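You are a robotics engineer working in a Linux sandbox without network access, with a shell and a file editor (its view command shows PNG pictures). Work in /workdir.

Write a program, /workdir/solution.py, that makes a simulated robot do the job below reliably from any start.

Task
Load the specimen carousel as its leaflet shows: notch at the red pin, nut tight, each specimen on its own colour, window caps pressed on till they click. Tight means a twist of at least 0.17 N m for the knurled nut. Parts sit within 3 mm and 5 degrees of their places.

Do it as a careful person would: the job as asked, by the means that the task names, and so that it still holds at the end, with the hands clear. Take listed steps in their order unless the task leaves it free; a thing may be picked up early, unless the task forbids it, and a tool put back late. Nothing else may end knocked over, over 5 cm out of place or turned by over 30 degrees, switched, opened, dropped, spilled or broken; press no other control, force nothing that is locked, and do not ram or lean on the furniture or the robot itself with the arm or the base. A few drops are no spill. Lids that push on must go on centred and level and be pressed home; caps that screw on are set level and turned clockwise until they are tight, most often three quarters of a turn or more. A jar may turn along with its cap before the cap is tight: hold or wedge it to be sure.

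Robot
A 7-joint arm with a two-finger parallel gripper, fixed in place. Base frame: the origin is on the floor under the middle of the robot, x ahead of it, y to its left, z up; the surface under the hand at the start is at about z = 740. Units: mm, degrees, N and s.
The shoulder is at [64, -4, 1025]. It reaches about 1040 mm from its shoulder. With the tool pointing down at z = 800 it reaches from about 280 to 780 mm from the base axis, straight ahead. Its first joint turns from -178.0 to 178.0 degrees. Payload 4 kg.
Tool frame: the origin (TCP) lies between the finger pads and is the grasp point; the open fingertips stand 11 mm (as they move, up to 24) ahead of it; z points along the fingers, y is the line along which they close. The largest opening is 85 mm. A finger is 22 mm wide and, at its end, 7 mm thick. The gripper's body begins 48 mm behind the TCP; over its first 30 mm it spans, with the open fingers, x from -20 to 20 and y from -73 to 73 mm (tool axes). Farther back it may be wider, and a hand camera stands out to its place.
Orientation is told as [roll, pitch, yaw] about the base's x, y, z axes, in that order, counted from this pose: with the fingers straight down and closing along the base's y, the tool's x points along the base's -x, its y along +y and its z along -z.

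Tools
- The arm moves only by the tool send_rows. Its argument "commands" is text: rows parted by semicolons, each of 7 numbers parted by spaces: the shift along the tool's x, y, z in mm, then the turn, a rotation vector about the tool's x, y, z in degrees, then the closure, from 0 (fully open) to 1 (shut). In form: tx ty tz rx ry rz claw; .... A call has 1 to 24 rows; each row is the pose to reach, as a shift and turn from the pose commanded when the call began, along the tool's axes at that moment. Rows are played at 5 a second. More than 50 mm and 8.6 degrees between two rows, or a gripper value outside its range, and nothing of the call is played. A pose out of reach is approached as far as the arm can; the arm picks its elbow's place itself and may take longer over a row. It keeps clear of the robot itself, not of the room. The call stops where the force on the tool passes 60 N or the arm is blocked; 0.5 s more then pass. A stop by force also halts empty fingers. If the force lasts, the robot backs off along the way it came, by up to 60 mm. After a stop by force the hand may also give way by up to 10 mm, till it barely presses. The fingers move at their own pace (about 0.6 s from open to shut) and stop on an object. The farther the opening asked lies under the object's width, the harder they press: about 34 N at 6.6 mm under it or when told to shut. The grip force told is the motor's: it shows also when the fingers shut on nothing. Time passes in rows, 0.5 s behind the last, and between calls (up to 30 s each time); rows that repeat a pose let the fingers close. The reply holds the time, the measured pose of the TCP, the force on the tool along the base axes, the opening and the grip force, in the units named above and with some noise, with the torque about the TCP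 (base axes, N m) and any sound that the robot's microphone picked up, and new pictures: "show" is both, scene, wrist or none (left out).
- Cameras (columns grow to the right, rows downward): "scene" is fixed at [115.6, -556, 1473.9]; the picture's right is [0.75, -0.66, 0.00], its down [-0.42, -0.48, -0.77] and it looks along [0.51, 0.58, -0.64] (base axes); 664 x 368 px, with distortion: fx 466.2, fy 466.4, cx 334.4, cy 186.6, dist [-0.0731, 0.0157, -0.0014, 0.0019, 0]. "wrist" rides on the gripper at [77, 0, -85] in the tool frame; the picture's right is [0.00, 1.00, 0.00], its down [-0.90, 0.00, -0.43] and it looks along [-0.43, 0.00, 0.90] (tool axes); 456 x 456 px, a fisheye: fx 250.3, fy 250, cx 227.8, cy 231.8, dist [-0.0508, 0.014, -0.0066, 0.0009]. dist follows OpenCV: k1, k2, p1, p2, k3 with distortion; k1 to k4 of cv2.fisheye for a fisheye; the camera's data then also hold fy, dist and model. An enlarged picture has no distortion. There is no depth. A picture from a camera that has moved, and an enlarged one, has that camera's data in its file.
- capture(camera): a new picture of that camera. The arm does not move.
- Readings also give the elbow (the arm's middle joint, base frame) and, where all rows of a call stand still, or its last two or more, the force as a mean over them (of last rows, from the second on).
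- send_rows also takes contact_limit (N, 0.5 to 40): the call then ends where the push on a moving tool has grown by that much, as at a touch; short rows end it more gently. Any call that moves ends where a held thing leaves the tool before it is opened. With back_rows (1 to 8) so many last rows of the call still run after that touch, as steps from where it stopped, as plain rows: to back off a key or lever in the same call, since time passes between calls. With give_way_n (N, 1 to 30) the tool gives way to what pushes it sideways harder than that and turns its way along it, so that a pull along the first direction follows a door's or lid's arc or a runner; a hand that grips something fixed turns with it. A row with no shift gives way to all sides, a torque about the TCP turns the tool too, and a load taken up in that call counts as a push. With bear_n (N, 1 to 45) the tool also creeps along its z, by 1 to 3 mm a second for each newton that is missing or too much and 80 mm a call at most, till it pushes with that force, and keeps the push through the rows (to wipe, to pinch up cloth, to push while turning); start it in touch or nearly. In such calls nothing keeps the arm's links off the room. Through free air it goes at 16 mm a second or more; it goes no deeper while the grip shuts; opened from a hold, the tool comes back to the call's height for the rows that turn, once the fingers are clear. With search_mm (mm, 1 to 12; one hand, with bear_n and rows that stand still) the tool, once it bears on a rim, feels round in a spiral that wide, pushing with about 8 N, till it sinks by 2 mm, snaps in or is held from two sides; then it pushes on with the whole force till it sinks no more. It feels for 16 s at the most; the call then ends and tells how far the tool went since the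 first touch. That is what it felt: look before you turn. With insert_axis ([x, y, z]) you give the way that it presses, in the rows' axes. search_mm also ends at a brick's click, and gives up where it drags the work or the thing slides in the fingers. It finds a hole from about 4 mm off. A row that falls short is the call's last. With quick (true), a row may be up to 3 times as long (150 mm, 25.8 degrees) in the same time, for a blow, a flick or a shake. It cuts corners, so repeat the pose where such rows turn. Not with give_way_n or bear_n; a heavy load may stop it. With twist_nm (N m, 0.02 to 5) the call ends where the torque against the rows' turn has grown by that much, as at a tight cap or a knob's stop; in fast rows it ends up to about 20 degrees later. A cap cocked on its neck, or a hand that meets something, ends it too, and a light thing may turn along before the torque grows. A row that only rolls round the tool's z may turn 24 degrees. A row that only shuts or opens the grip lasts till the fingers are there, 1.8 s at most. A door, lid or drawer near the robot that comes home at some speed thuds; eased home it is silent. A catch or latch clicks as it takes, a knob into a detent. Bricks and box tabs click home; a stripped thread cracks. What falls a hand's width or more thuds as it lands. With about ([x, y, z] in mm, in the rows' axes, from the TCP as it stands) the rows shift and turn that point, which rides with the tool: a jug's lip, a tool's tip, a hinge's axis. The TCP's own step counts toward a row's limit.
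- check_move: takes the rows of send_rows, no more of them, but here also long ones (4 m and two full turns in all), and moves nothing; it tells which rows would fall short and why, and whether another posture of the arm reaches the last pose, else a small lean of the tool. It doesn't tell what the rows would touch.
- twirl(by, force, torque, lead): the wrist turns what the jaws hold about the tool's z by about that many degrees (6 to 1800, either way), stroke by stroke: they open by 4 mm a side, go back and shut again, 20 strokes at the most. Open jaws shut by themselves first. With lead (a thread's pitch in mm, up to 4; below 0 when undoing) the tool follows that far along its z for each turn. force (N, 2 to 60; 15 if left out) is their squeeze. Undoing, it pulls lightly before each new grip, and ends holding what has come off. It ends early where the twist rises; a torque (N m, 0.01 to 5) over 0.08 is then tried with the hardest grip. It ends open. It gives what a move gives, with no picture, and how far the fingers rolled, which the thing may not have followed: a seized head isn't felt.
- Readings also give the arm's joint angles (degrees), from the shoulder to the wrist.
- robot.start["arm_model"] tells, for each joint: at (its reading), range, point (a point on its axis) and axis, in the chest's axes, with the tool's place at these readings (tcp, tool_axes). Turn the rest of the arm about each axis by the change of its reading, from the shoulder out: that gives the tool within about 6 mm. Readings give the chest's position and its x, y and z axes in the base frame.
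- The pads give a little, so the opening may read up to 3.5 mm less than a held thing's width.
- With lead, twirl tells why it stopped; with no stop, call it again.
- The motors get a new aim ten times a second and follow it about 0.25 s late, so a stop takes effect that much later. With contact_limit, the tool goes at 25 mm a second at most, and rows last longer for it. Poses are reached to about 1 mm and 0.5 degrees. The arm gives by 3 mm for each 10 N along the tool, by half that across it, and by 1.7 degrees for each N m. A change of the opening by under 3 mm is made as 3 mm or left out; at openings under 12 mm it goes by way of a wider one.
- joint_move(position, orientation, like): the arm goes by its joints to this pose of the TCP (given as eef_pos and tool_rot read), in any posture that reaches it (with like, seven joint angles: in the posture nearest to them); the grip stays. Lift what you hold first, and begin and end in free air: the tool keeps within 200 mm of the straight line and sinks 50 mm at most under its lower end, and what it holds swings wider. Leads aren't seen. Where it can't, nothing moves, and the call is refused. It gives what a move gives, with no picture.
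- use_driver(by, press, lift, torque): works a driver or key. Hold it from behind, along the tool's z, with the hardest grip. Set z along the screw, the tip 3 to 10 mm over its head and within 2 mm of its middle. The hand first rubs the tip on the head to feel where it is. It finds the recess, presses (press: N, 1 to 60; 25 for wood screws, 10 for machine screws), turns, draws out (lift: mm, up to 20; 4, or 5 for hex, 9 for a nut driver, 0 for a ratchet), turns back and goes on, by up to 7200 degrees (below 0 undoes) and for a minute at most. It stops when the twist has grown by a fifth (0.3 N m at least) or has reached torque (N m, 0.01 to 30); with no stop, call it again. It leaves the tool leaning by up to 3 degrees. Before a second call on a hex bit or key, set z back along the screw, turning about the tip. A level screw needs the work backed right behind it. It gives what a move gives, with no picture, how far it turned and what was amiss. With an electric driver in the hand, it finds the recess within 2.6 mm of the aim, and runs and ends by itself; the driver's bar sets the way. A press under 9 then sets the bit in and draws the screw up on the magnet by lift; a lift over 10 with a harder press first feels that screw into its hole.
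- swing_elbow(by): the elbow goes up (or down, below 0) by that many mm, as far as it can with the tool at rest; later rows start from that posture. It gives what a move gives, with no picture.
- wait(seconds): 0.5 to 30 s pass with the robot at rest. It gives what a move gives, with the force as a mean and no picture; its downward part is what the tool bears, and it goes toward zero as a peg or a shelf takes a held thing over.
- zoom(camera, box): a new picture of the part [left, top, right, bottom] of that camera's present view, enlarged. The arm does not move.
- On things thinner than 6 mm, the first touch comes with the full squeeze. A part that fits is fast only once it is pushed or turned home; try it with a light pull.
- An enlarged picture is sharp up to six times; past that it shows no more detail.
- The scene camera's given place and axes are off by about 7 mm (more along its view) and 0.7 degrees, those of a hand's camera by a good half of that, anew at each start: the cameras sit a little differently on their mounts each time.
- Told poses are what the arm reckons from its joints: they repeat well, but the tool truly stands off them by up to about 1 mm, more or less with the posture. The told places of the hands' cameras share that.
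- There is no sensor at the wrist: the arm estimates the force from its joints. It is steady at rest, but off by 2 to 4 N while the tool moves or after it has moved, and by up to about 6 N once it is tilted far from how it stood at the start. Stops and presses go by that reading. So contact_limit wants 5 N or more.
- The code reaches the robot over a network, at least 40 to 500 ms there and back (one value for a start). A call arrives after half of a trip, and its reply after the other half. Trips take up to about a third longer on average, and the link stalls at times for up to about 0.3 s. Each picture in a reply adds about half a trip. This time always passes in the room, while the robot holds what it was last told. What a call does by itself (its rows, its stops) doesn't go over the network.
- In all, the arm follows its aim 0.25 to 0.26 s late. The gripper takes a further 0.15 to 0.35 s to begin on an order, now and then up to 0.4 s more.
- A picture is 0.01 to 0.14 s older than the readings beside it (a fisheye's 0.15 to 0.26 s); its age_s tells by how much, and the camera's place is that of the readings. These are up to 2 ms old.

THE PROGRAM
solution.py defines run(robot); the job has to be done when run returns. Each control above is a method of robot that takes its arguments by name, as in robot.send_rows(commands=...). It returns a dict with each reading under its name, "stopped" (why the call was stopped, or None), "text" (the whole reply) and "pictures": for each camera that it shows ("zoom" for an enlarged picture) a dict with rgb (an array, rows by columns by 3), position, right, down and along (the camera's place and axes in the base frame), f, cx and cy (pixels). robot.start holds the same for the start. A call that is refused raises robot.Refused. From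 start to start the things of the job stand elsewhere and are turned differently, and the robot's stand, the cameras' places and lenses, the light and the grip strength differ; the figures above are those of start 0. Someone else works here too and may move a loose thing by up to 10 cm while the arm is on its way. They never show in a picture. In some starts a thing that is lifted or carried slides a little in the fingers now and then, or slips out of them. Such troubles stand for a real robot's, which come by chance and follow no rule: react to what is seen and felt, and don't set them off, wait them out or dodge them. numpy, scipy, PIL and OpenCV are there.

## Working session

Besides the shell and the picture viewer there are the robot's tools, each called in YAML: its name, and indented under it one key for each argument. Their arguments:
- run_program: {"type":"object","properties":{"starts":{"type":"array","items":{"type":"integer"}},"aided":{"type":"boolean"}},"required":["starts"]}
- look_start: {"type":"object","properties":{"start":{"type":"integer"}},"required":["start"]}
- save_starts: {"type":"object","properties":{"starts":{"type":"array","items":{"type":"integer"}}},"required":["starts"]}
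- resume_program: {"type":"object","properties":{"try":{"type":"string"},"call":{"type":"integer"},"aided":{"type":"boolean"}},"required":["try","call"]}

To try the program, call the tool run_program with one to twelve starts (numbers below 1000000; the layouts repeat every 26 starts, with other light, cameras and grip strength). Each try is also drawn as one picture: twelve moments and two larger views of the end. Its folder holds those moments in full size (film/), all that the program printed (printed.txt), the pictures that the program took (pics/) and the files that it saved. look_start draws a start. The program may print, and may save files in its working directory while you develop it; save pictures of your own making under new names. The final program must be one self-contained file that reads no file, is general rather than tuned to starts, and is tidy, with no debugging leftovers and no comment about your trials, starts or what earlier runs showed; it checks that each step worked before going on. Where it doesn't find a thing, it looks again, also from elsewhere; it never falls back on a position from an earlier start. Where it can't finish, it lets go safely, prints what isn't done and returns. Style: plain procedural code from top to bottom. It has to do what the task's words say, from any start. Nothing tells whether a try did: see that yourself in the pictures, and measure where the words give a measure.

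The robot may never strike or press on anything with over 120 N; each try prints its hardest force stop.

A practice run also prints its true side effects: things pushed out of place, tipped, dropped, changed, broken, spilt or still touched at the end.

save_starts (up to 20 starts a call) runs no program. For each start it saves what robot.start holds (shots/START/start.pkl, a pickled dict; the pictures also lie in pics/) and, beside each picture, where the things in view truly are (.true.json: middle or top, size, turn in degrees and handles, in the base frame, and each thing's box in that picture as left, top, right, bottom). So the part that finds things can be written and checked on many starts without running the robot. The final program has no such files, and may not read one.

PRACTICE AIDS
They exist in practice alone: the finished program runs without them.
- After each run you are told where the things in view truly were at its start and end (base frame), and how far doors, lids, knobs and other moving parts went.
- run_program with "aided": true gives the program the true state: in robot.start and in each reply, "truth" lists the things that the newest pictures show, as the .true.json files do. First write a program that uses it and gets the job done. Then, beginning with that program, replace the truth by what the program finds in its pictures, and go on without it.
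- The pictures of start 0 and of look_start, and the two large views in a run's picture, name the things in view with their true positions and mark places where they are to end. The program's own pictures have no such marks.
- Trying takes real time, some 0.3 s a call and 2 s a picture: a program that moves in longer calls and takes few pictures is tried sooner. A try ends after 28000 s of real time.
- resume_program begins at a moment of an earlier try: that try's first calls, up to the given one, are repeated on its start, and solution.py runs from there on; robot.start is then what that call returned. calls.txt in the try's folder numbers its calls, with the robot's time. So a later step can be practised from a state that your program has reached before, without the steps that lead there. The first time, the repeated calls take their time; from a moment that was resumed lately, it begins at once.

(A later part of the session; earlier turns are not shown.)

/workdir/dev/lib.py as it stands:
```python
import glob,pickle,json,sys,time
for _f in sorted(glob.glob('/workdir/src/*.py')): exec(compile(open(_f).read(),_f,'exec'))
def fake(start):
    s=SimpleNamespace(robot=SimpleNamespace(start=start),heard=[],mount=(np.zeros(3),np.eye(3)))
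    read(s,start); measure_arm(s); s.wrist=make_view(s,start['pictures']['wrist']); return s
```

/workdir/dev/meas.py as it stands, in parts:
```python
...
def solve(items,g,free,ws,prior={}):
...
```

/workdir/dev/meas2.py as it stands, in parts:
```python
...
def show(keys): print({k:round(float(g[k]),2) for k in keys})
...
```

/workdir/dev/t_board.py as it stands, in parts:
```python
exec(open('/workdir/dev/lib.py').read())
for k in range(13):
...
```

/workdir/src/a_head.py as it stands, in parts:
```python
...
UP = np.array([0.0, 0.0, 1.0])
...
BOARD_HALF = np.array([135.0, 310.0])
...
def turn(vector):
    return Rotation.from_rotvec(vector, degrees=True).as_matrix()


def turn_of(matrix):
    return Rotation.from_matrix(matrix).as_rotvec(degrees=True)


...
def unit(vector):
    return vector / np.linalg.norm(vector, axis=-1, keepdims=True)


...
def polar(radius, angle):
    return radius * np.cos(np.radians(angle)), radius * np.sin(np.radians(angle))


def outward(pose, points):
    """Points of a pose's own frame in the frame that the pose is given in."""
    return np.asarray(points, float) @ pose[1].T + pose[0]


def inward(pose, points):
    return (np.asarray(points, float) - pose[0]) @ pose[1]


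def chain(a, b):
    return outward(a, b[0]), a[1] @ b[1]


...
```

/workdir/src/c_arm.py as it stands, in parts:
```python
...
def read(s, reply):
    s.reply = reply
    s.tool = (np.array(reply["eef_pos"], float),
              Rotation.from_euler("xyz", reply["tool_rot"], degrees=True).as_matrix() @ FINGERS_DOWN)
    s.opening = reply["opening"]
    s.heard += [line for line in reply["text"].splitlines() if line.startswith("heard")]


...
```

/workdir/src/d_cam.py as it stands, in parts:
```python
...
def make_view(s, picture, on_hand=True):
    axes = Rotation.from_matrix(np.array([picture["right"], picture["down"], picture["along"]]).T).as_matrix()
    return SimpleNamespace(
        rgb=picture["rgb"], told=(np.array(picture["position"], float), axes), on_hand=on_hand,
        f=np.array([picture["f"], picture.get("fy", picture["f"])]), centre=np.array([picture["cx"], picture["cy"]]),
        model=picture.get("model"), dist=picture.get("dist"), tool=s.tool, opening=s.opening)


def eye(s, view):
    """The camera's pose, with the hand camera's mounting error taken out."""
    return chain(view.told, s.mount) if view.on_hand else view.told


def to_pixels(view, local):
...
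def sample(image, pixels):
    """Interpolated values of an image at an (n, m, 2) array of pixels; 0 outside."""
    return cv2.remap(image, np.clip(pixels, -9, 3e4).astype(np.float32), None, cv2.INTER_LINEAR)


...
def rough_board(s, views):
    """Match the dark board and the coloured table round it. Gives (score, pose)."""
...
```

```bash
cd /workdir; cat > dev/v1.py <<'E'
exec(open('/workdir/dev/lib.py').read())
import sys
st=int(sys.argv[1])
d=pickle.load(open(f'/workdir/runs/008_start{st}/log.pkl','rb'))
ims=[]
for tag,v,t in d['log']:
    if tag=='part':
        im=cv2.cvtColor(v.rgb,cv2.COLOR_RGB2BGR); im=cv2.resize(im,(300,300),interpolation=cv2.INTER_AREA)
        cv2.putText(im,t['name'],(3,14),0,0.45,(0,255,255),1); ims.append(im)
cols=6
while len(ims)%cols: ims.append(ims[0]*0)
cv2.imwrite(f'/workdir/pics/parts{st}.png',np.vstack([np.hstack(ims[i:i+cols]) for i in range(0,len(ims),cols)]))
for t in d['truth']: print(t)
E
python dev/v1.py 3; nproc; free -g
```

```text
{'name': 'carousel plate', 'centre': [704.0, 265.0, 762.0], 'size': [124.0, 124.0, 21.0], 'yaw': -65.0, 'tilt': 0, 'foot_top_z': [752.0, 773.0]}
{'name': 'polished mount', 'centre': [577.0, 240.0, 761.0], 'size': [25.0, 25.0, 18.0], 'yaw': -90.0, 'tilt': 0, 'foot_top_z': [752.0, 770.0]}
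{'name': 'polished mount', 'centre': [577.0, 175.0, 761.0], 'size': [25.0, 25.0, 18.0], 'yaw': -90.0, 'tilt': 0, 'foot_top_z': [752.0, 770.0]}
{'name': 'polished mount', 'centre': [489.0, 185.0, 752.0], 'size': [25.0, 25.0, 18.0], 'yaw': -95.0, 'tilt': 90, 'foot_top_z': [735.0, 770.0]}
{'name': 'tall stub', 'centre': [604.0, -246.0, 761.0], 'size': [13.0, 13.0, 18.0], 'yaw': -13.0, 'tilt': 0, 'foot_top_z': [752.0, 770.0]}
{'name': 'tall stub', 'centre': [820.0, 109.0, 749.0], 'size': [13.0, 13.0, 18.0], 'yaw': 153.0, 'tilt': 0, 'foot_top_z': [740.0, 758.0]}
{'name': 'tall stub', 'centre': [546.0, -131.0, 761.0], 'size': [13.0, 13.0, 18.0], 'yaw': 1.0, 'tilt': 0, 'foot_top_z': [752.0, 770.0]}
{'name': 'tall stub', 'centre': [463.0, -175.0, 749.0], 'size': [13.0, 13.0, 18.0], 'yaw': -73.0, 'tilt': 0, 'foot_top_z': [740.0, 758.0]}
{'name': 'tall stub', 'centre': [611.0, -151.0, 761.0], 'size': [13.0, 13.0, 18.0], 'yaw': 72.0, 'tilt': 0, 'foot_top_z': [752.0, 770.0]}
{'name': 'tall stub', 'centre': [802.0, -71.0, 749.0], 'size': [13.0, 13.0, 18.0], 'yaw': -73.0, 'tilt': 0, 'foot_top_z': [740.0, 758.0]}
{'name': 'knurled nut', 'centre': [714.0, 125.0, 760.0], 'size': [24.0, 24.0, 16.0], 'yaw': -30.0, 'tilt': 0, 'foot_top_z': [752.0, 768.0]}
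{'name': 'window cap', 'centre': [774.0, -9.0, 762.0], 'size': [33.0, 33.0, 20.0], 'yaw': 25.0, 'tilt': 0, 'foot_top_z': [752.0, 772.0]}
{'name': 'window cap', 'centre': [751.0, -120.0, 762.0], 'size': [33.0, 33.0, 20.0], 'yaw': 27.0, 'tilt': 0, 'foot_top_z': [752.0, 772.0]}
{'name': 'window cap', 'centre': [752.0, -271.0, 757.0], 'size': [33.0, 33.0, 20.0], 'yaw': -163.0, 'tilt': 31, 'foot_top_z': [738.0, 777.0]}
{'name': 'loading stand', 'centre': [652.0, 50.0, 781.0], 'size': [90.0, 130.0, 59.0], 'yaw': -90.0, 'tilt': 0, 'foot_top_z': [752.0, 811.0]}
{'name': 'carousel kit board', 'centre': [652.0, 50.0, 750.0], 'size': [620.0, 270.0, 21.0], 'yaw': -90.0, 'tilt': 0, 'foot_top_z': [740.0, 761.0]}
{'name': 'ion gun leaflet', 'centre': [944.0, 310.0, 873.0], 'size': [420.0, 193.0, 265.0], 'yaw': -90.0, 'tilt': 0, 'foot_top_z': [740.0, 1005.0]}
{'name': 'carousel leaflet', 'centre': [928.0, -143.0, 873.0], 'size': [420.0, 193.0, 265.0], 'yaw': -90.0, 'tilt': 0, 'foot_top_z': [740.0, 1005.0]}
2
               total        used        free      shared  buff/cache   available
Mem:               3           0           3           0           0           3
Swap:              0           0           0
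```

View /workdir/pics/parts3.png

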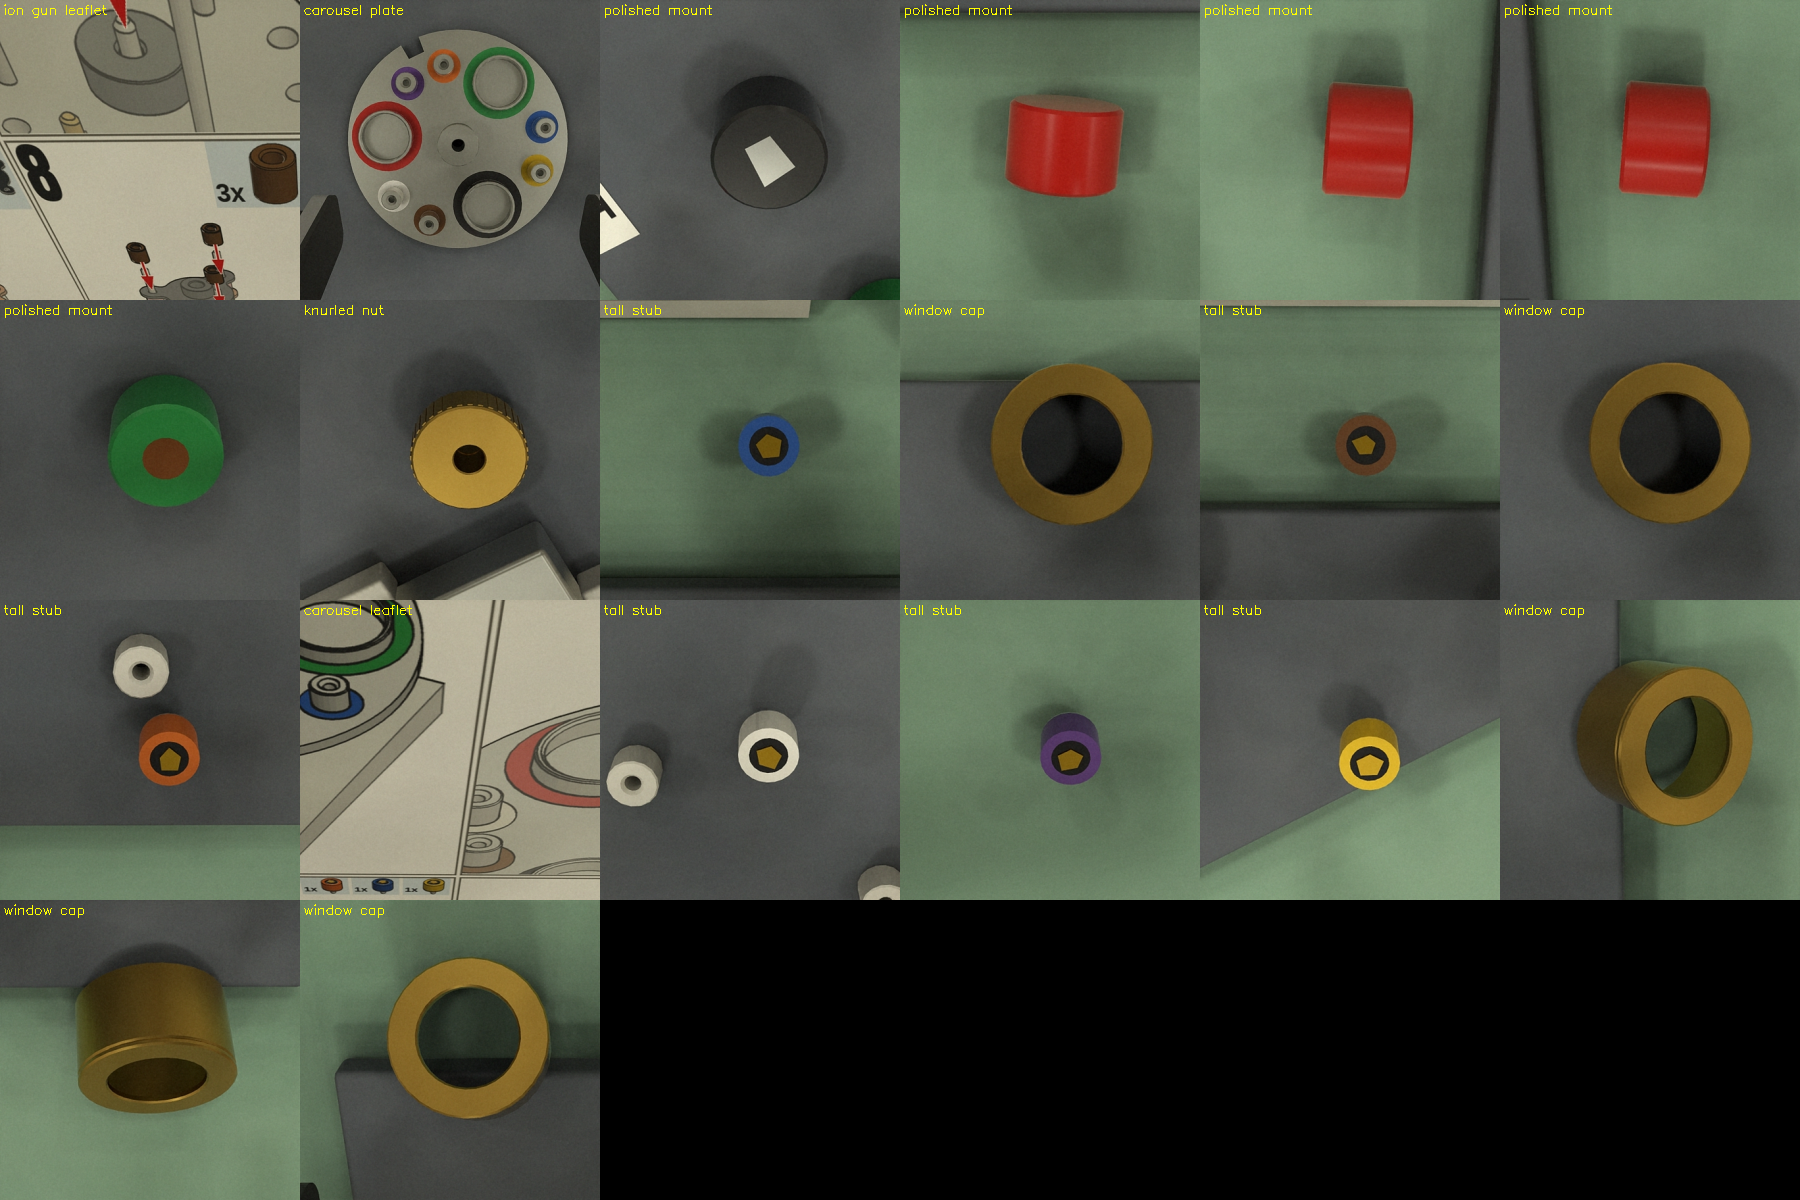

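```bash
cd /workdir; cat > dev/v2.py <<'E'
exec(open('/workdir/dev/lib.py').read())
ims=[]
for st in (0,1,5,6,7,9,12):
  d=pickle.load(open(f'/workdir/runs/008_start{st}/log.pkl','rb'))
  for tag,v,t in d['log']:
    if tag=='part' and t['tilt']>5:
        im=cv2.cvtColor(v.rgb,cv2.COLOR_RGB2BGR); im=cv2.resize(im,(300,300),interpolation=cv2.INTER_AREA)
        cv2.putText(im,f"{st} {t['name']} {t['tilt']}",(3,14),0,0.45,(0,255,255),1); ims.append(im)
        print(st,t)
cols=6
while len(ims)%cols: ims.append(ims[0]*0)
cv2.imwrite(f'/workdir/pics/odd.png',np.vstack([np.hstack(ims[i:i+cols]) for i in range(0,len(ims),cols)]))
E
python dev/v2.py | uniq
```

```text
0 {'name': 'tall stub', 'centre': [589.0, -298.0, 749.0], 'size': [13.0, 13.0, 18.0], 'yaw': 36.0, 'tilt': 180, 'foot_top_z': [740.0, 758.0]}
6 {'name': 'window cap', 'centre': [764.0, -223.0, 757.0], 'size': [33.0, 33.0, 20.0], 'yaw': -90.0, 'tilt': 28, 'foot_top_z': [740.0, 773.0]}
7 {'name': 'window cap', 'centre': [319.0, -702.0, 757.0], 'size': [33.0, 33.0, 20.0], 'yaw': -123.0, 'tilt': 31, 'foot_top_z': [739.0, 776.0]}
9 {'name': 'tall stub', 'centre': [469.0, -199.0, 746.0], 'size': [13.0, 13.0, 18.0], 'yaw': 57.0, 'tilt': 90, 'foot_top_z': [737.0, 755.0]}
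12 {'name': 'polished mount', 'centre': [543.0, 179.0, 752.0], 'size': [25.0, 25.0, 18.0], 'yaw': 91.0, 'tilt': 90, 'foot_top_z': [738.0, 767.0]}
```

View /workdir/pics/odd.png

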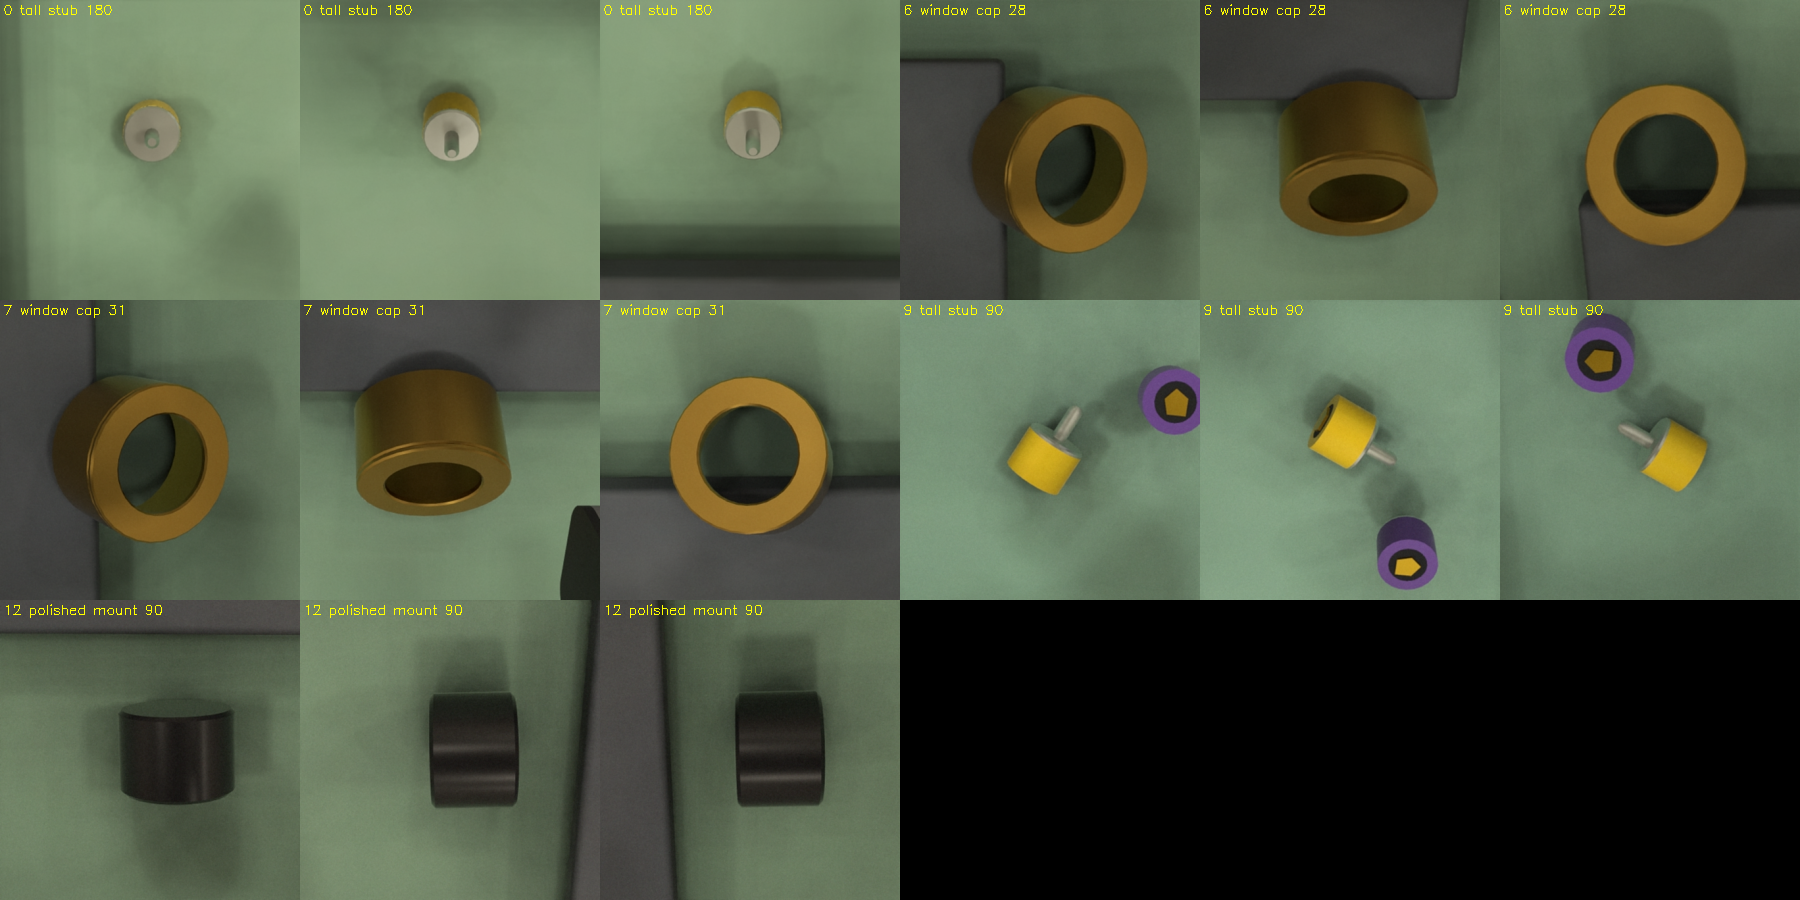

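```bash
cd /workdir; cat > dev/v3.py <<'E'
exec(open('/workdir/dev/lib.py').read())
ims=[]
for st in (1,9):
  d=pickle.load(open(f'/workdir/runs/008_start{st}/log.pkl','rb'))
  for tag,v,t in d['log']:
    if tag in('survey','stand'):
        im=cv2.cvtColor(v.rgb,cv2.COLOR_RGB2BGR); im=cv2.resize(im,(330,330),interpolation=cv2.INTER_AREA); ims.append(im)
  sc=pickle.load(open(f'/workdir/shots/{st}/start.pkl','rb'))['pictures']['scene']['rgb'][...,::-1]
  sc=cv2.resize(sc,(595,330)); ims+= [sc[:,:330].copy(), cv2.copyMakeBorder(sc[:,330:],0,0,0,65,0), ims[0]*0]
cols=6
while len(ims)%cols: ims.append(ims[0]*0)
cv2.imwrite(f'/workdir/pics/odd.png',np.vstack([np.hstack(ims[i:i+cols]) for i in range(0,len(ims),cols)]))
E
python dev/v3.py
```

```text
(no output)
```

View /workdir/pics/odd.png

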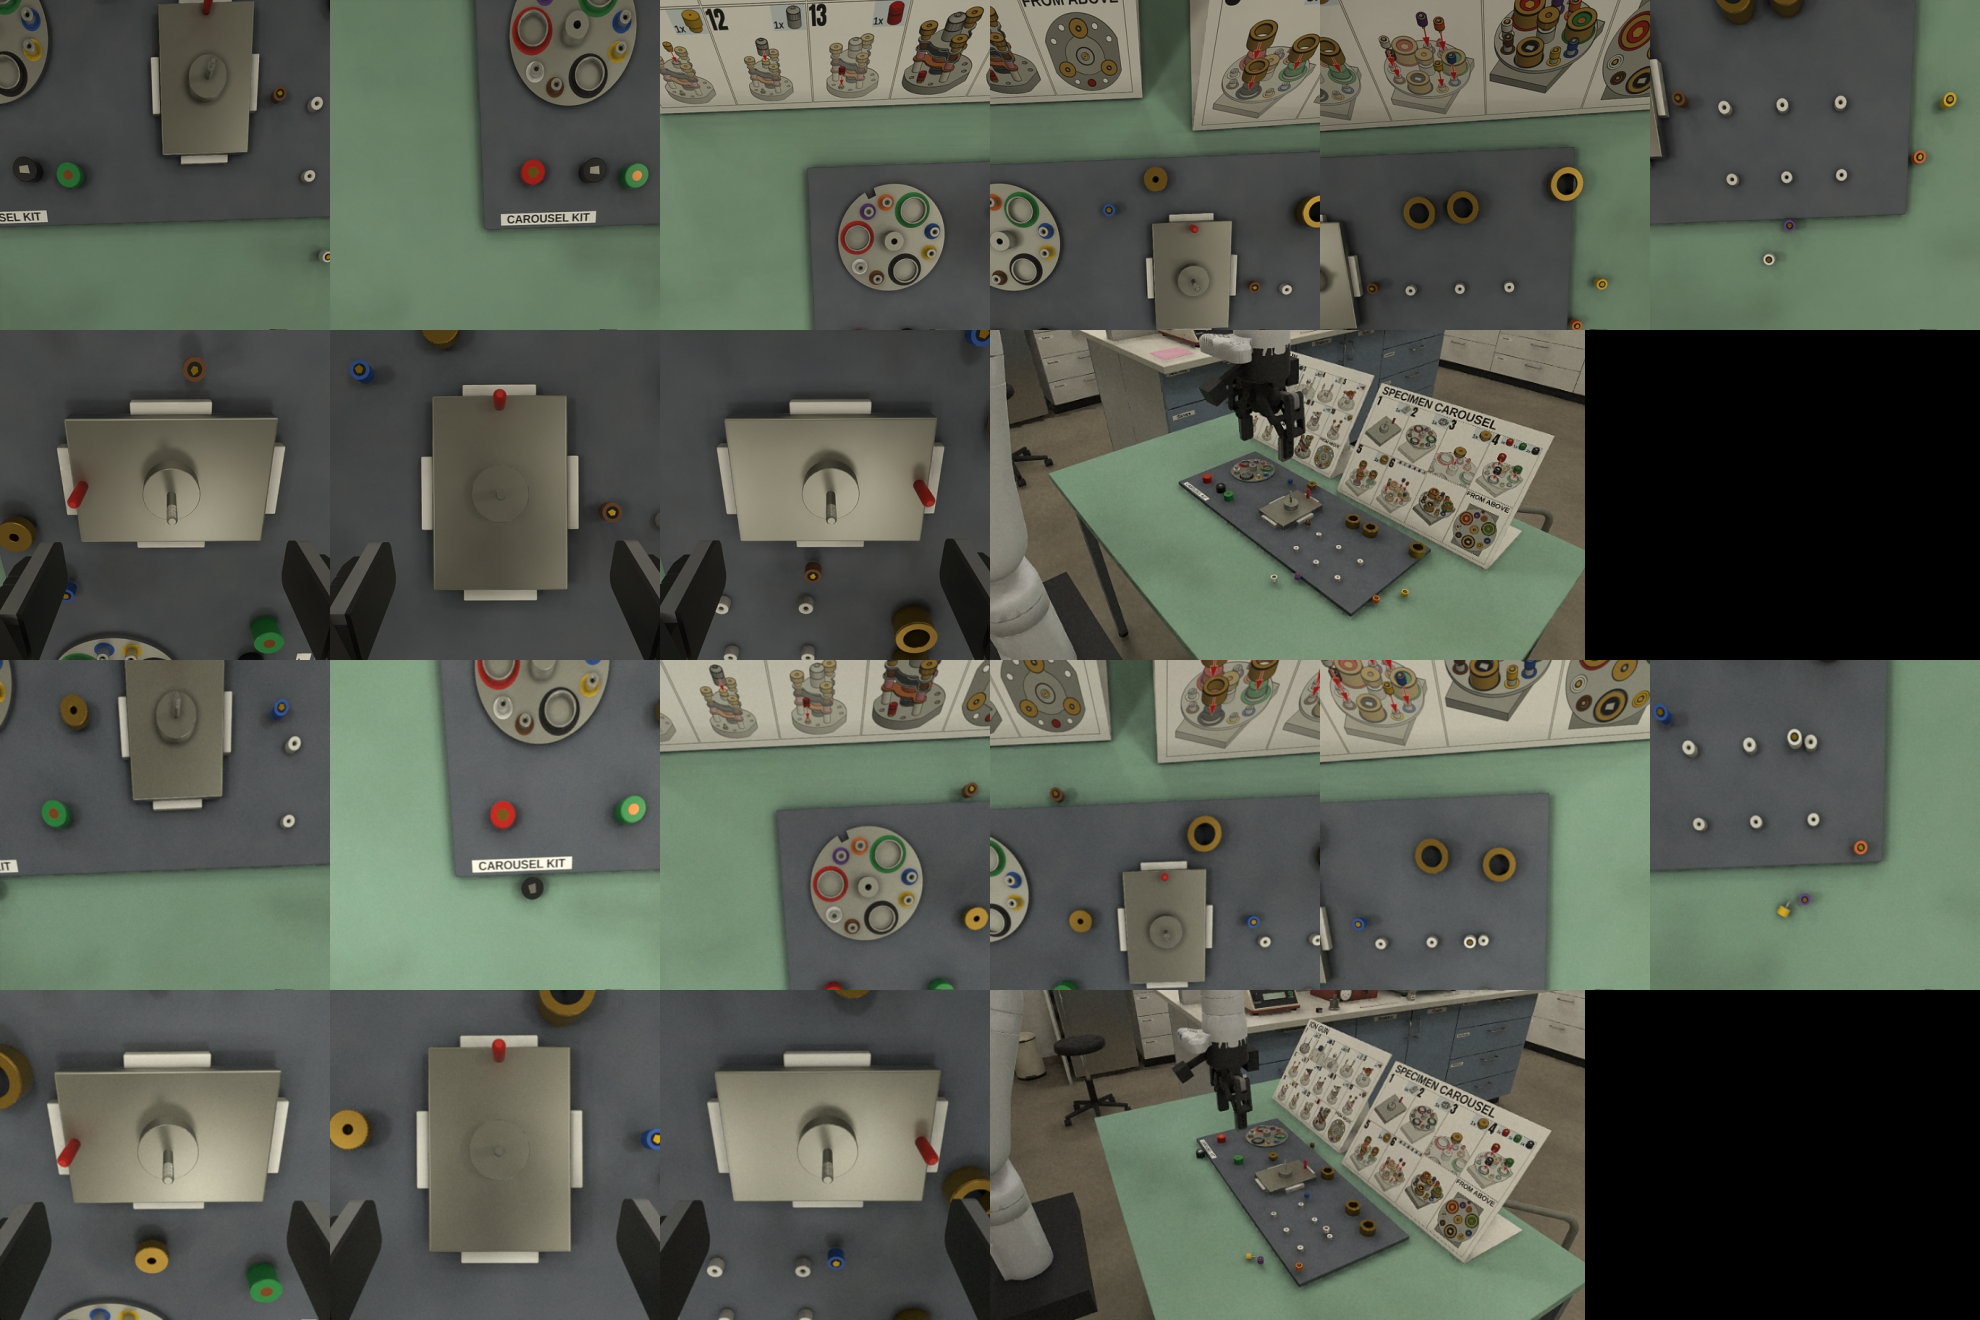

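```bash
cd /workdir; cat > src/b_kit.py <<'E'
# ---------------------------------------------------------------- the kit

def make_shape(tubes, lines=(), spacing=1.5):
    """Edges of a thing made of upright tubes (x, y, radius, bore, bottom, top) and straight lines."""
    points, steps, flanks = [], [], []
    for x, y, radius, bore, bottom, top in tubes:
        for r, z in {(r, z) for r in (radius, bore) if r for z in (bottom, top)}:
            count = max(12, int(2 * np.pi * r / spacing))
            angles = np.arange(count) * 360.0 / count
            points.append(np.c_[(*polar(r, angles), np.zeros(count))] + [x, y, z])
            steps.append(np.c_[(*polar(2 * np.pi * r / count, angles + 90), np.zeros(count))])
        count = int((top - bottom) / spacing)
        flanks += [(x, y, radius, bottom + (k + 0.5) * (top - bottom) / count, side)
                   for k in range(count) for side in (-1, 1)]
    for a, b in np.array(lines, float):
        count = int(np.linalg.norm(b - a) / spacing)
        points.append(a + (b - a) * np.linspace(0.05, 0.95, count)[:, None])
        steps.append(np.tile((b - a) / count, (count, 1)))
    return SimpleNamespace(tubes=np.array([t for t in tubes if t[5] > t[4]], float), points=np.vstack(points),
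                           steps=np.vstack(steps), flanks=np.array(flanks), spacing=spacing)


def rectangle(x, y, half_x, half_y, z):
    corners = [(x + i * half_x, y + j * half_y, z) for i, j in ((1, 1), (-1, 1), (-1, -1), (1, -1))]
    return list(zip(corners, corners[1:] + corners[:1]))


def make_kind(name, radius, band, tubes, entry, lines=(), spacing=1.5):
    """`band` is the stretch of the axis that the pads may hold, `entry` how far it sinks into its seat."""
    return SimpleNamespace(name=name, radius=radius, band=band, height=band[1], entry=entry, tubes=tubes,
                           shape=make_shape(tubes, lines, spacing))


WELLS = [polar(40.0, a) for a in (60, 180, 300)]
SOCKETS = [polar(43.0, a) for a in (15, -15)] + [polar(48.0, a) for a in (105, 135, 225, 255)]
HOLDERS = [(x, y) for x in (-20.0, -90.0) for y in (-115.0, -175.0, -235.0)]
PLATE_SEAT, NUT_SEAT, WELL_SEAT, SOCKET_SEAT, HOLDER_SEAT = 28.0, 21.0, 5.0, 6.0, 1.0

BOARD = make_shape([(x, y, 6.0, 1.8, 0, 8) for x, y in HOLDERS], rectangle(0, 0, *BOARD_HALF - 0.5, -0.5), 3.0)
STAND = make_shape([(0, 0, 18, 0, 14, 28), (0, 0, 2.9, 0, 28, 58), (58.5, 0, 4, 0, 14, 37)],
                   rectangle(0, 0, 64.55, 44.43, 13.3))
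PLATE = make_kind("plate", 11.0, (9.0, 20.6),
                  [(0, 0, 62, 0, 0, 4.7), (0, 0, 11, 3.3, 4.7, 20.6)]
                  + [t for x, y in WELLS for t in ((x, y, 19.7, 0, 4.7, 4.7), (x, y, 14.7, 12.7, 4.7, 10.3))]
                  + [t for x, y in SOCKETS for t in ((x, y, 9.15, 0, 4.7, 4.7), (x, y, 5.45, 1.7, 4.7, 12.5))],
                  31.0, rectangle(57.5, 0, 4.5, 5.2, 4.7)[:3], 2.5)
NUT = make_kind("nut", 12.0, (6.0, 16.0), [(0, 0, 7, 3, 0, 6), (0, 0, 12, 3, 6, 16)], 10.0)
MOUNT = make_kind("mount", 12.5, (0.0, 18.0), [(0, 0, 12.5, 0, 0, 18)], 5.5)
CAP = make_kind("cap", 16.5, (0.0, 20.0), [(0, 0, 16.5, 14.7, 0, 19), (0, 0, 16.5, 10.5, 19, 20)], 18.0)
STUB = make_kind("stub", 6.35, (7.0, 18.0), [(0, 0, 1.6, 0, 0, 7), (0, 0, 6.35, 0, 7, 18), (0, 0, 4.2, 0, 18, 18)],
                 7.0, spacing=1.0)


E
cat > src/e_fit.py <<'E'
# ---------------------------------------------------------------- fitting shapes to pictures

def in_sight(tubes, points, camera):
    """Which points no tube hides from the camera; all in the tubes' frame."""
    x, y, radius, bore, bottom, top = tubes.T
    ray = camera - points + 1e-6
    dx, dy, square = points[:, :1] - x, points[:, 1:2] - y, ray[:, :1] ** 2 + ray[:, 1:2] ** 2
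    nearest = -(dx * ray[:, :1] + dy * ray[:, 1:2]) / square
    miss = dx ** 2 + dy ** 2 - nearest ** 2 * square
    outer = np.sqrt(np.maximum((radius - 0.15) ** 2 - miss, 0) / square)
    inner = np.sqrt(np.maximum((bore + 0.15) ** 2 * (bore > 0) - miss, 0) / square)
    a, b = (bottom + 0.05 - points[:, 2:]) / ray[:, 2:], (top - 0.05 - points[:, 2:]) / ray[:, 2:]
    first = np.maximum(np.maximum(np.minimum(a, b), nearest - outer), 0)
    last = np.minimum(np.maximum(a, b), nearest + outer)
    return ~((first < last) & ((first < nearest - inner) | (last > nearest + inner))).any(axis=1)


def outline(s, view, shape, pose):
    """A shape's visible edges: points in space, pixels, normals in the picture, lengths, pixels to the mm."""
    camera = eye(s, view)
    seen_from = inward(pose, camera[0])
    x, y, radius, z, side = shape.flanks.T
    dx, dy = seen_from[0] - x, seen_from[1] - y
    angle = np.arctan2(dy, dx) + side * np.arccos(np.minimum(radius / np.hypot(dx, dy + 1e-9), 1))
    points = np.vstack([shape.points, np.c_[x + radius * np.cos(angle), y + radius * np.sin(angle), z]])
    steps = np.vstack([shape.steps, np.tile(shape.spacing * UP, (len(z), 1))])
    keep = in_sight(shape.tubes, points, seen_from)
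    points, steps = outward(pose, points[keep]), steps[keep] @ pose[1].T
    local = inward(camera, points)
    pixels = to_pixels(view, local)
    run = to_pixels(view, local + 0.1 * steps @ camera[1]) - pixels + 1e-9
    scale = view.f[0] / np.maximum(local[:, 2], 1.0)
    keep = ((pixels > 4) & (pixels < np.array(view.rgb.shape[1::-1]) - 5)).all(axis=1)
    return (points[keep], pixels[keep], unit(run[keep]) @ [[0, 1], [-1, 0]],
            (10 * np.linalg.norm(run, axis=1) / scale)[keep], scale[keep])


def edges_across(view, pixels, normals, reach):
    """Offset (pixels) and strength of the likeliest edge within `reach` pixels along each normal."""
    if view.smooth is None:
        view.smooth = cv2.GaussianBlur(np.sqrt(view.rgb.astype(np.float32) + 4) * 20, (0, 0), 1.0)
    offsets = np.arange(-np.ceil(reach.max()) - 1.5, np.ceil(reach.max()) + 1.6, 0.5)
    line = pixels[:, None] + normals[:, None] * offsets[:, None]
    beside = 1.5 * normals[:, None, ::-1] * [1, -1]
    profile = sum(sample(view.smooth, line + k * beside) for k in (-1, 0, 1)) / 3
    slope = np.linalg.norm(profile[:, 4:] - profile[:, :-4], axis=2) / 2
    offsets = offsets[3:-3]
    before, at, after = slope[:, :-2], slope[:, 1:-1], slope[:, 2:]
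    nearness = np.maximum(1 - 0.7 * (offsets / reach[:, None]) ** 2, 0) * (np.abs(offsets) <= reach[:, None])
    merit = np.where((at > before) & (at >= after), np.sqrt(at), 0) * nearness
    pick = np.arange(len(pixels)), merit.argmax(axis=1)
    shift = 0.25 * (before - after)[pick] / np.minimum((before + after - 2 * at)[pick], -1e-6)
    return offsets[pick[1]] + np.clip(shift, -0.5, 0.5), np.where(merit[pick] > 0, at[pick], 0)


def evidence(s, view, shape, pose, reach):
    """Edge points, their pull in space, how far off the picture has them (mm), and how sure that is."""
    points, pixels, normals, lengths, scale = outline(s, view, shape, pose)
    if not len(points):
        return points, points, lengths, lengths, lengths
    offsets, strength = edges_across(view, pixels, normals, np.maximum(reach * scale, 1.5))
    camera = eye(s, view)
    local = inward(camera, points)
    pull = np.c_[normals, -(normals * local[:, :2]).sum(axis=1) / local[:, 2]] @ camera[1].T
    return points, pull, offsets / scale, np.clip(strength / 3.0 - 0.5, 0, 1), lengths


def nudged(pose, middle, step):
    """A pose shifted by step[:3] and turned about `middle` by step[3:]."""
    spin = turn(step[3:])
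    return (pose[0] - middle) @ spin.T + middle + step[:3], spin @ pose[1]


def fit(s, things, views, reaches, mount_play=1e-4):
    """Move things (shape, pose, play, axes of the play) onto their edges; with mount_play the hand camera too.

    `play` is how far each may stray from where it was, as three shifts and three turns. Gives the poses.
    """
    poses = [thing[1] for thing in things]
    stiffness = np.concatenate([np.array(t[2], float) for t in things] + [mount_play * np.ones(6)]) ** -2
    total = np.zeros(len(stiffness))
    for reach in reaches:
        normal, target = np.diag(stiffness), -stiffness * total
        middles = [outward(pose, [0, 0, thing[0].tubes[:, 5].max() / 2]) for thing, pose in zip(things, poses)]
        for view in views:
            camera = eye(s, view)
            for k, (shape, _, _, axes) in enumerate(things):
                points, pull, gaps, sure, lengths = evidence(s, view, shape, poses[k], reach)
                rows = np.zeros((len(points), len(total)))
                rows[:, 6 * k:6 * k + 6] = np.c_[pull @ axes, np.radians(np.cross(points - middles[k], pull)) @ axes]
                rows[:, -6:] = -np.c_[pull @ camera[1], np.radians(np.cross(points - camera[0], pull)) @ camera[1]]
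                weights = sure * np.minimum(lengths, 1.5) / (0.1 + (reach / 3) ** 2) / (1 + (3 * gaps / reach) ** 2)
                normal += rows.T @ (rows * weights[:, None])
                target += rows.T @ (gaps * weights)
        step = np.linalg.solve(normal, target)
        total += step
        for k, thing in enumerate(things):
            poses[k] = nudged(poses[k], middles[k], (step[6 * k:6 * k + 6].reshape(2, 3) @ thing[3].T).ravel())
        s.mount = chain(s.mount, (step[-6:-3], turn(step[-3:])))
    return poses


def match(s, shape, pose, views, slack=0.6):
    """Length (mm) of the shape's edges that the pictures confirm, and its share of all that should show."""
    found = expected = 0.0
    for view in views:
        _, _, gaps, sure, lengths = evidence(s, view, shape, pose, slack)
        found += (sure * lengths * np.maximum(1 - (gaps / slack / 1.5) ** 2, 0)).sum()
        expected += lengths.sum()
    return found, found / max(expected, 1.0)


E
sed -i 's/model=picture.get("model"), dist=picture.get("dist"), tool=s.tool, opening=s.opening)/model=picture.get("model"), dist=picture.get("dist"), tool=s.tool, opening=s.opening, smooth=None)/' src/d_cam.py
cat >> dev/lib.py <<'E'
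def load8(st):
    d=pickle.load(open(f'/workdir/runs/008_start{st}/log.pkl','rb'))
    s=fake(pickle.load(open(f'/workdir/shots/{st}/start.pkl','rb')))
    for _,v,_ in d['log']: v.smooth=None
    return s,d
def overlay(s,v,items,size=300,text=''):
    k=size/v.rgb.shape[0]; im=cv2.resize(v.rgb,None,fx=k,fy=k,interpolation=cv2.INTER_AREA if k<1 else cv2.INTER_CUBIC)[:,:,::-1].copy()
    for shape,pose in items:
        for x,y in np.round((outline(s,v,shape,pose)[1]+.5)*k-.5).astype(int): im[y,x]=(255,255,0)
    cv2.putText(im,text,(3,14),0,0.45,(0,255,255),1)
    return im
def montage(ims,out,cols=6):
    ims=list(ims)
    while len(ims)%cols: ims.append(ims[0]*0)
    cv2.imwrite('/workdir/pics/'+out+'.png',np.vstack([np.hstack(ims[i:i+cols]) for i in range(0,len(ims),cols)]))
np.set_printoptions(precision=2,suppress=True,linewidth=160)
E
cat > dev/t_cal.py <<'E'
exec(open('/workdir/dev/lib.py').read())
I3=np.eye(3); MP=np.array([4,4,4,.6,.6,.6])
out={}
for st in (0,1,3,5,6,7,9,12):
    s,d=load8(st); t0=time.time()
    sv=[v for t,v,_ in d['log'] if t=='survey']; tv=[v for t,v,_ in d['log'] if t=='stand']
    pv=[v for t,v,x in d['log'] if t=='part' and x['name']=='carousel plate']
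    sc,b=rough_board(s,sv); tb=d['true_board']
    e=lambda b:(inward(tb,b[0]),turn_of(tb[1].T@b[1])[2].round(2))
    r0=e(b); t1=time.time()
    flat=[9,9,.3,.02,.02,2]
    b,=fit(s,[(BOARD,b,flat,I3)],sv,[14,14,10,8,6,4,3,2],MP); r1=e(b)
    b,stand=fit(s,[(BOARD,b,flat,I3),(STAND,b,flat,I3)],sv+tv,[5,4,3,2,1.5,1,1,.7],MP)
    print(st,sc.round(2),r0,r1,e(b),e(stand),'|',s.mount[0],turn_of(s.mount[1]),np.array([match(s,BOARD,b,sv,1.5)[1],match(s,STAND,stand,tv)[1],t1-t0,time.time()-t1]))
    out[st]=(s.mount,b,stand)
    if st==1: montage([overlay(s,v,[(BOARD,b),(STAND,stand)],456) for v in sv[3:]+tv],'m',3)
pickle.dump(out,open('/workdir/dev/cal.pkl','wb'))
E
python dev/t_cal.py
```

```text
0 0.94 (array([3., 0., 0.]), np.float64(0.0)) (array([3.48, 4.39, 0.06]), np.float64(-0.04)) (array([3.33, 5.73, 2.32]), np.float64(-0.08)) (array([ 4.76,  4.54, -1.99]), np.float64(0.07)) | [-6.63 -3.98  8.48] [ 0.02  0.28 -0.05] [0.73 0.22 0.82 0.37]
1 0.92 (array([-2.,  0.,  0.]), np.float64(0.0)) (array([-0.01, -0.36,  0.  ]), np.float64(-0.08)) (array([ 0.22, -1.51,  1.57]), np.float64(-0.07)) (array([ 0.09, -0.2 , -0.84]), np.float64(-0.11)) | [-2.    0.32 -2.34] [ 0.54 -0.3   0.5 ] [0.77 0.45 0.72 0.38]
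3 0.88 (array([ 3., -5.,  0.]), np.float64(-1.5)) (array([10.58,  2.74,  0.03]), np.float64(-0.19)) (array([10.02,  4.55, -1.22]), np.float64(-0.21)) (array([8.64, 4.79, 0.07]), np.float64(-0.19)) | [-5.04  2.85  0.08] [ 1.79 -0.59  0.08] [0.87 0.28 0.69 0.35]
5 0.88 (array([3., 0., 0.]), np.float64(-1.5)) (array([ 9.67,  3.98, -0.05]), np.float64(-0.01)) (array([ 9.74,  4.91, -0.5 ]), np.float64(-0.01)) (array([ 8.52,  4.98, -0.02]), np.float64(-0.15)) | [-0.7  -2.09  1.61] [ 1.3  -0.4  -0.13] [0.88 0.32 0.67 0.35]
6 0.87 (array([-7.,  0.,  0.]), np.float64(0.0)) (array([-5.21, -0.22,  0.03]), np.float64(-0.04)) (array([-3.22,  3.31,  0.69]), np.float64(-0.03)) (array([-3.22,  0.79, -0.76]), np.float64(0.3)) | [ 2.21 -0.43  6.03] [ 0.51 -0.76 -0.14] [0.73 0.41 0.63 0.34]
7 0.94 (array([-1.03, -0.67,  0.  ]), np.float64(0.0)) (array([-6.08,  8.22, -0.01]), np.float64(-0.01)) (array([-5.04,  7.59,  0.83]), np.float64(0.0)) (array([-5.3 ,  5.26, -1.3 ]), np.float64(0.21)) | [1.53 2.93 5.56] [ 0.41 -1.15 -0.09] [0.8  0.32 0.63 0.33]
9 0.87 (array([3., 0., 0.]), np.float64(1.5)) (array([-1.77,  5.18,  0.07]), np.float64(-0.03)) (array([-1.25,  6.21,  1.46]), np.float64(-0.07)) (array([-1.06,  3.47, -1.43]), np.float64(0.18)) | [ 1.5  -1.46 11.83] [-0.09 -1.25  0.14] [0.77 0.35 0.64 0.36]
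12 0.88 (array([ 3., -5.,  0.]), np.float64(-1.5)) (array([ 6.47, -9.34, -0.01]), np.float64(-0.06)) (array([ 7.73, -8.76, -0.54]), np.float64(-0.05)) (array([ 6.68, -9.41, -0.3 ]), np.float64(-0.1)) | [ 3.07 -3.42  0.25] [ 0.62  0.09 -0.15] [0.83 0.4  0.67 0.36]
```

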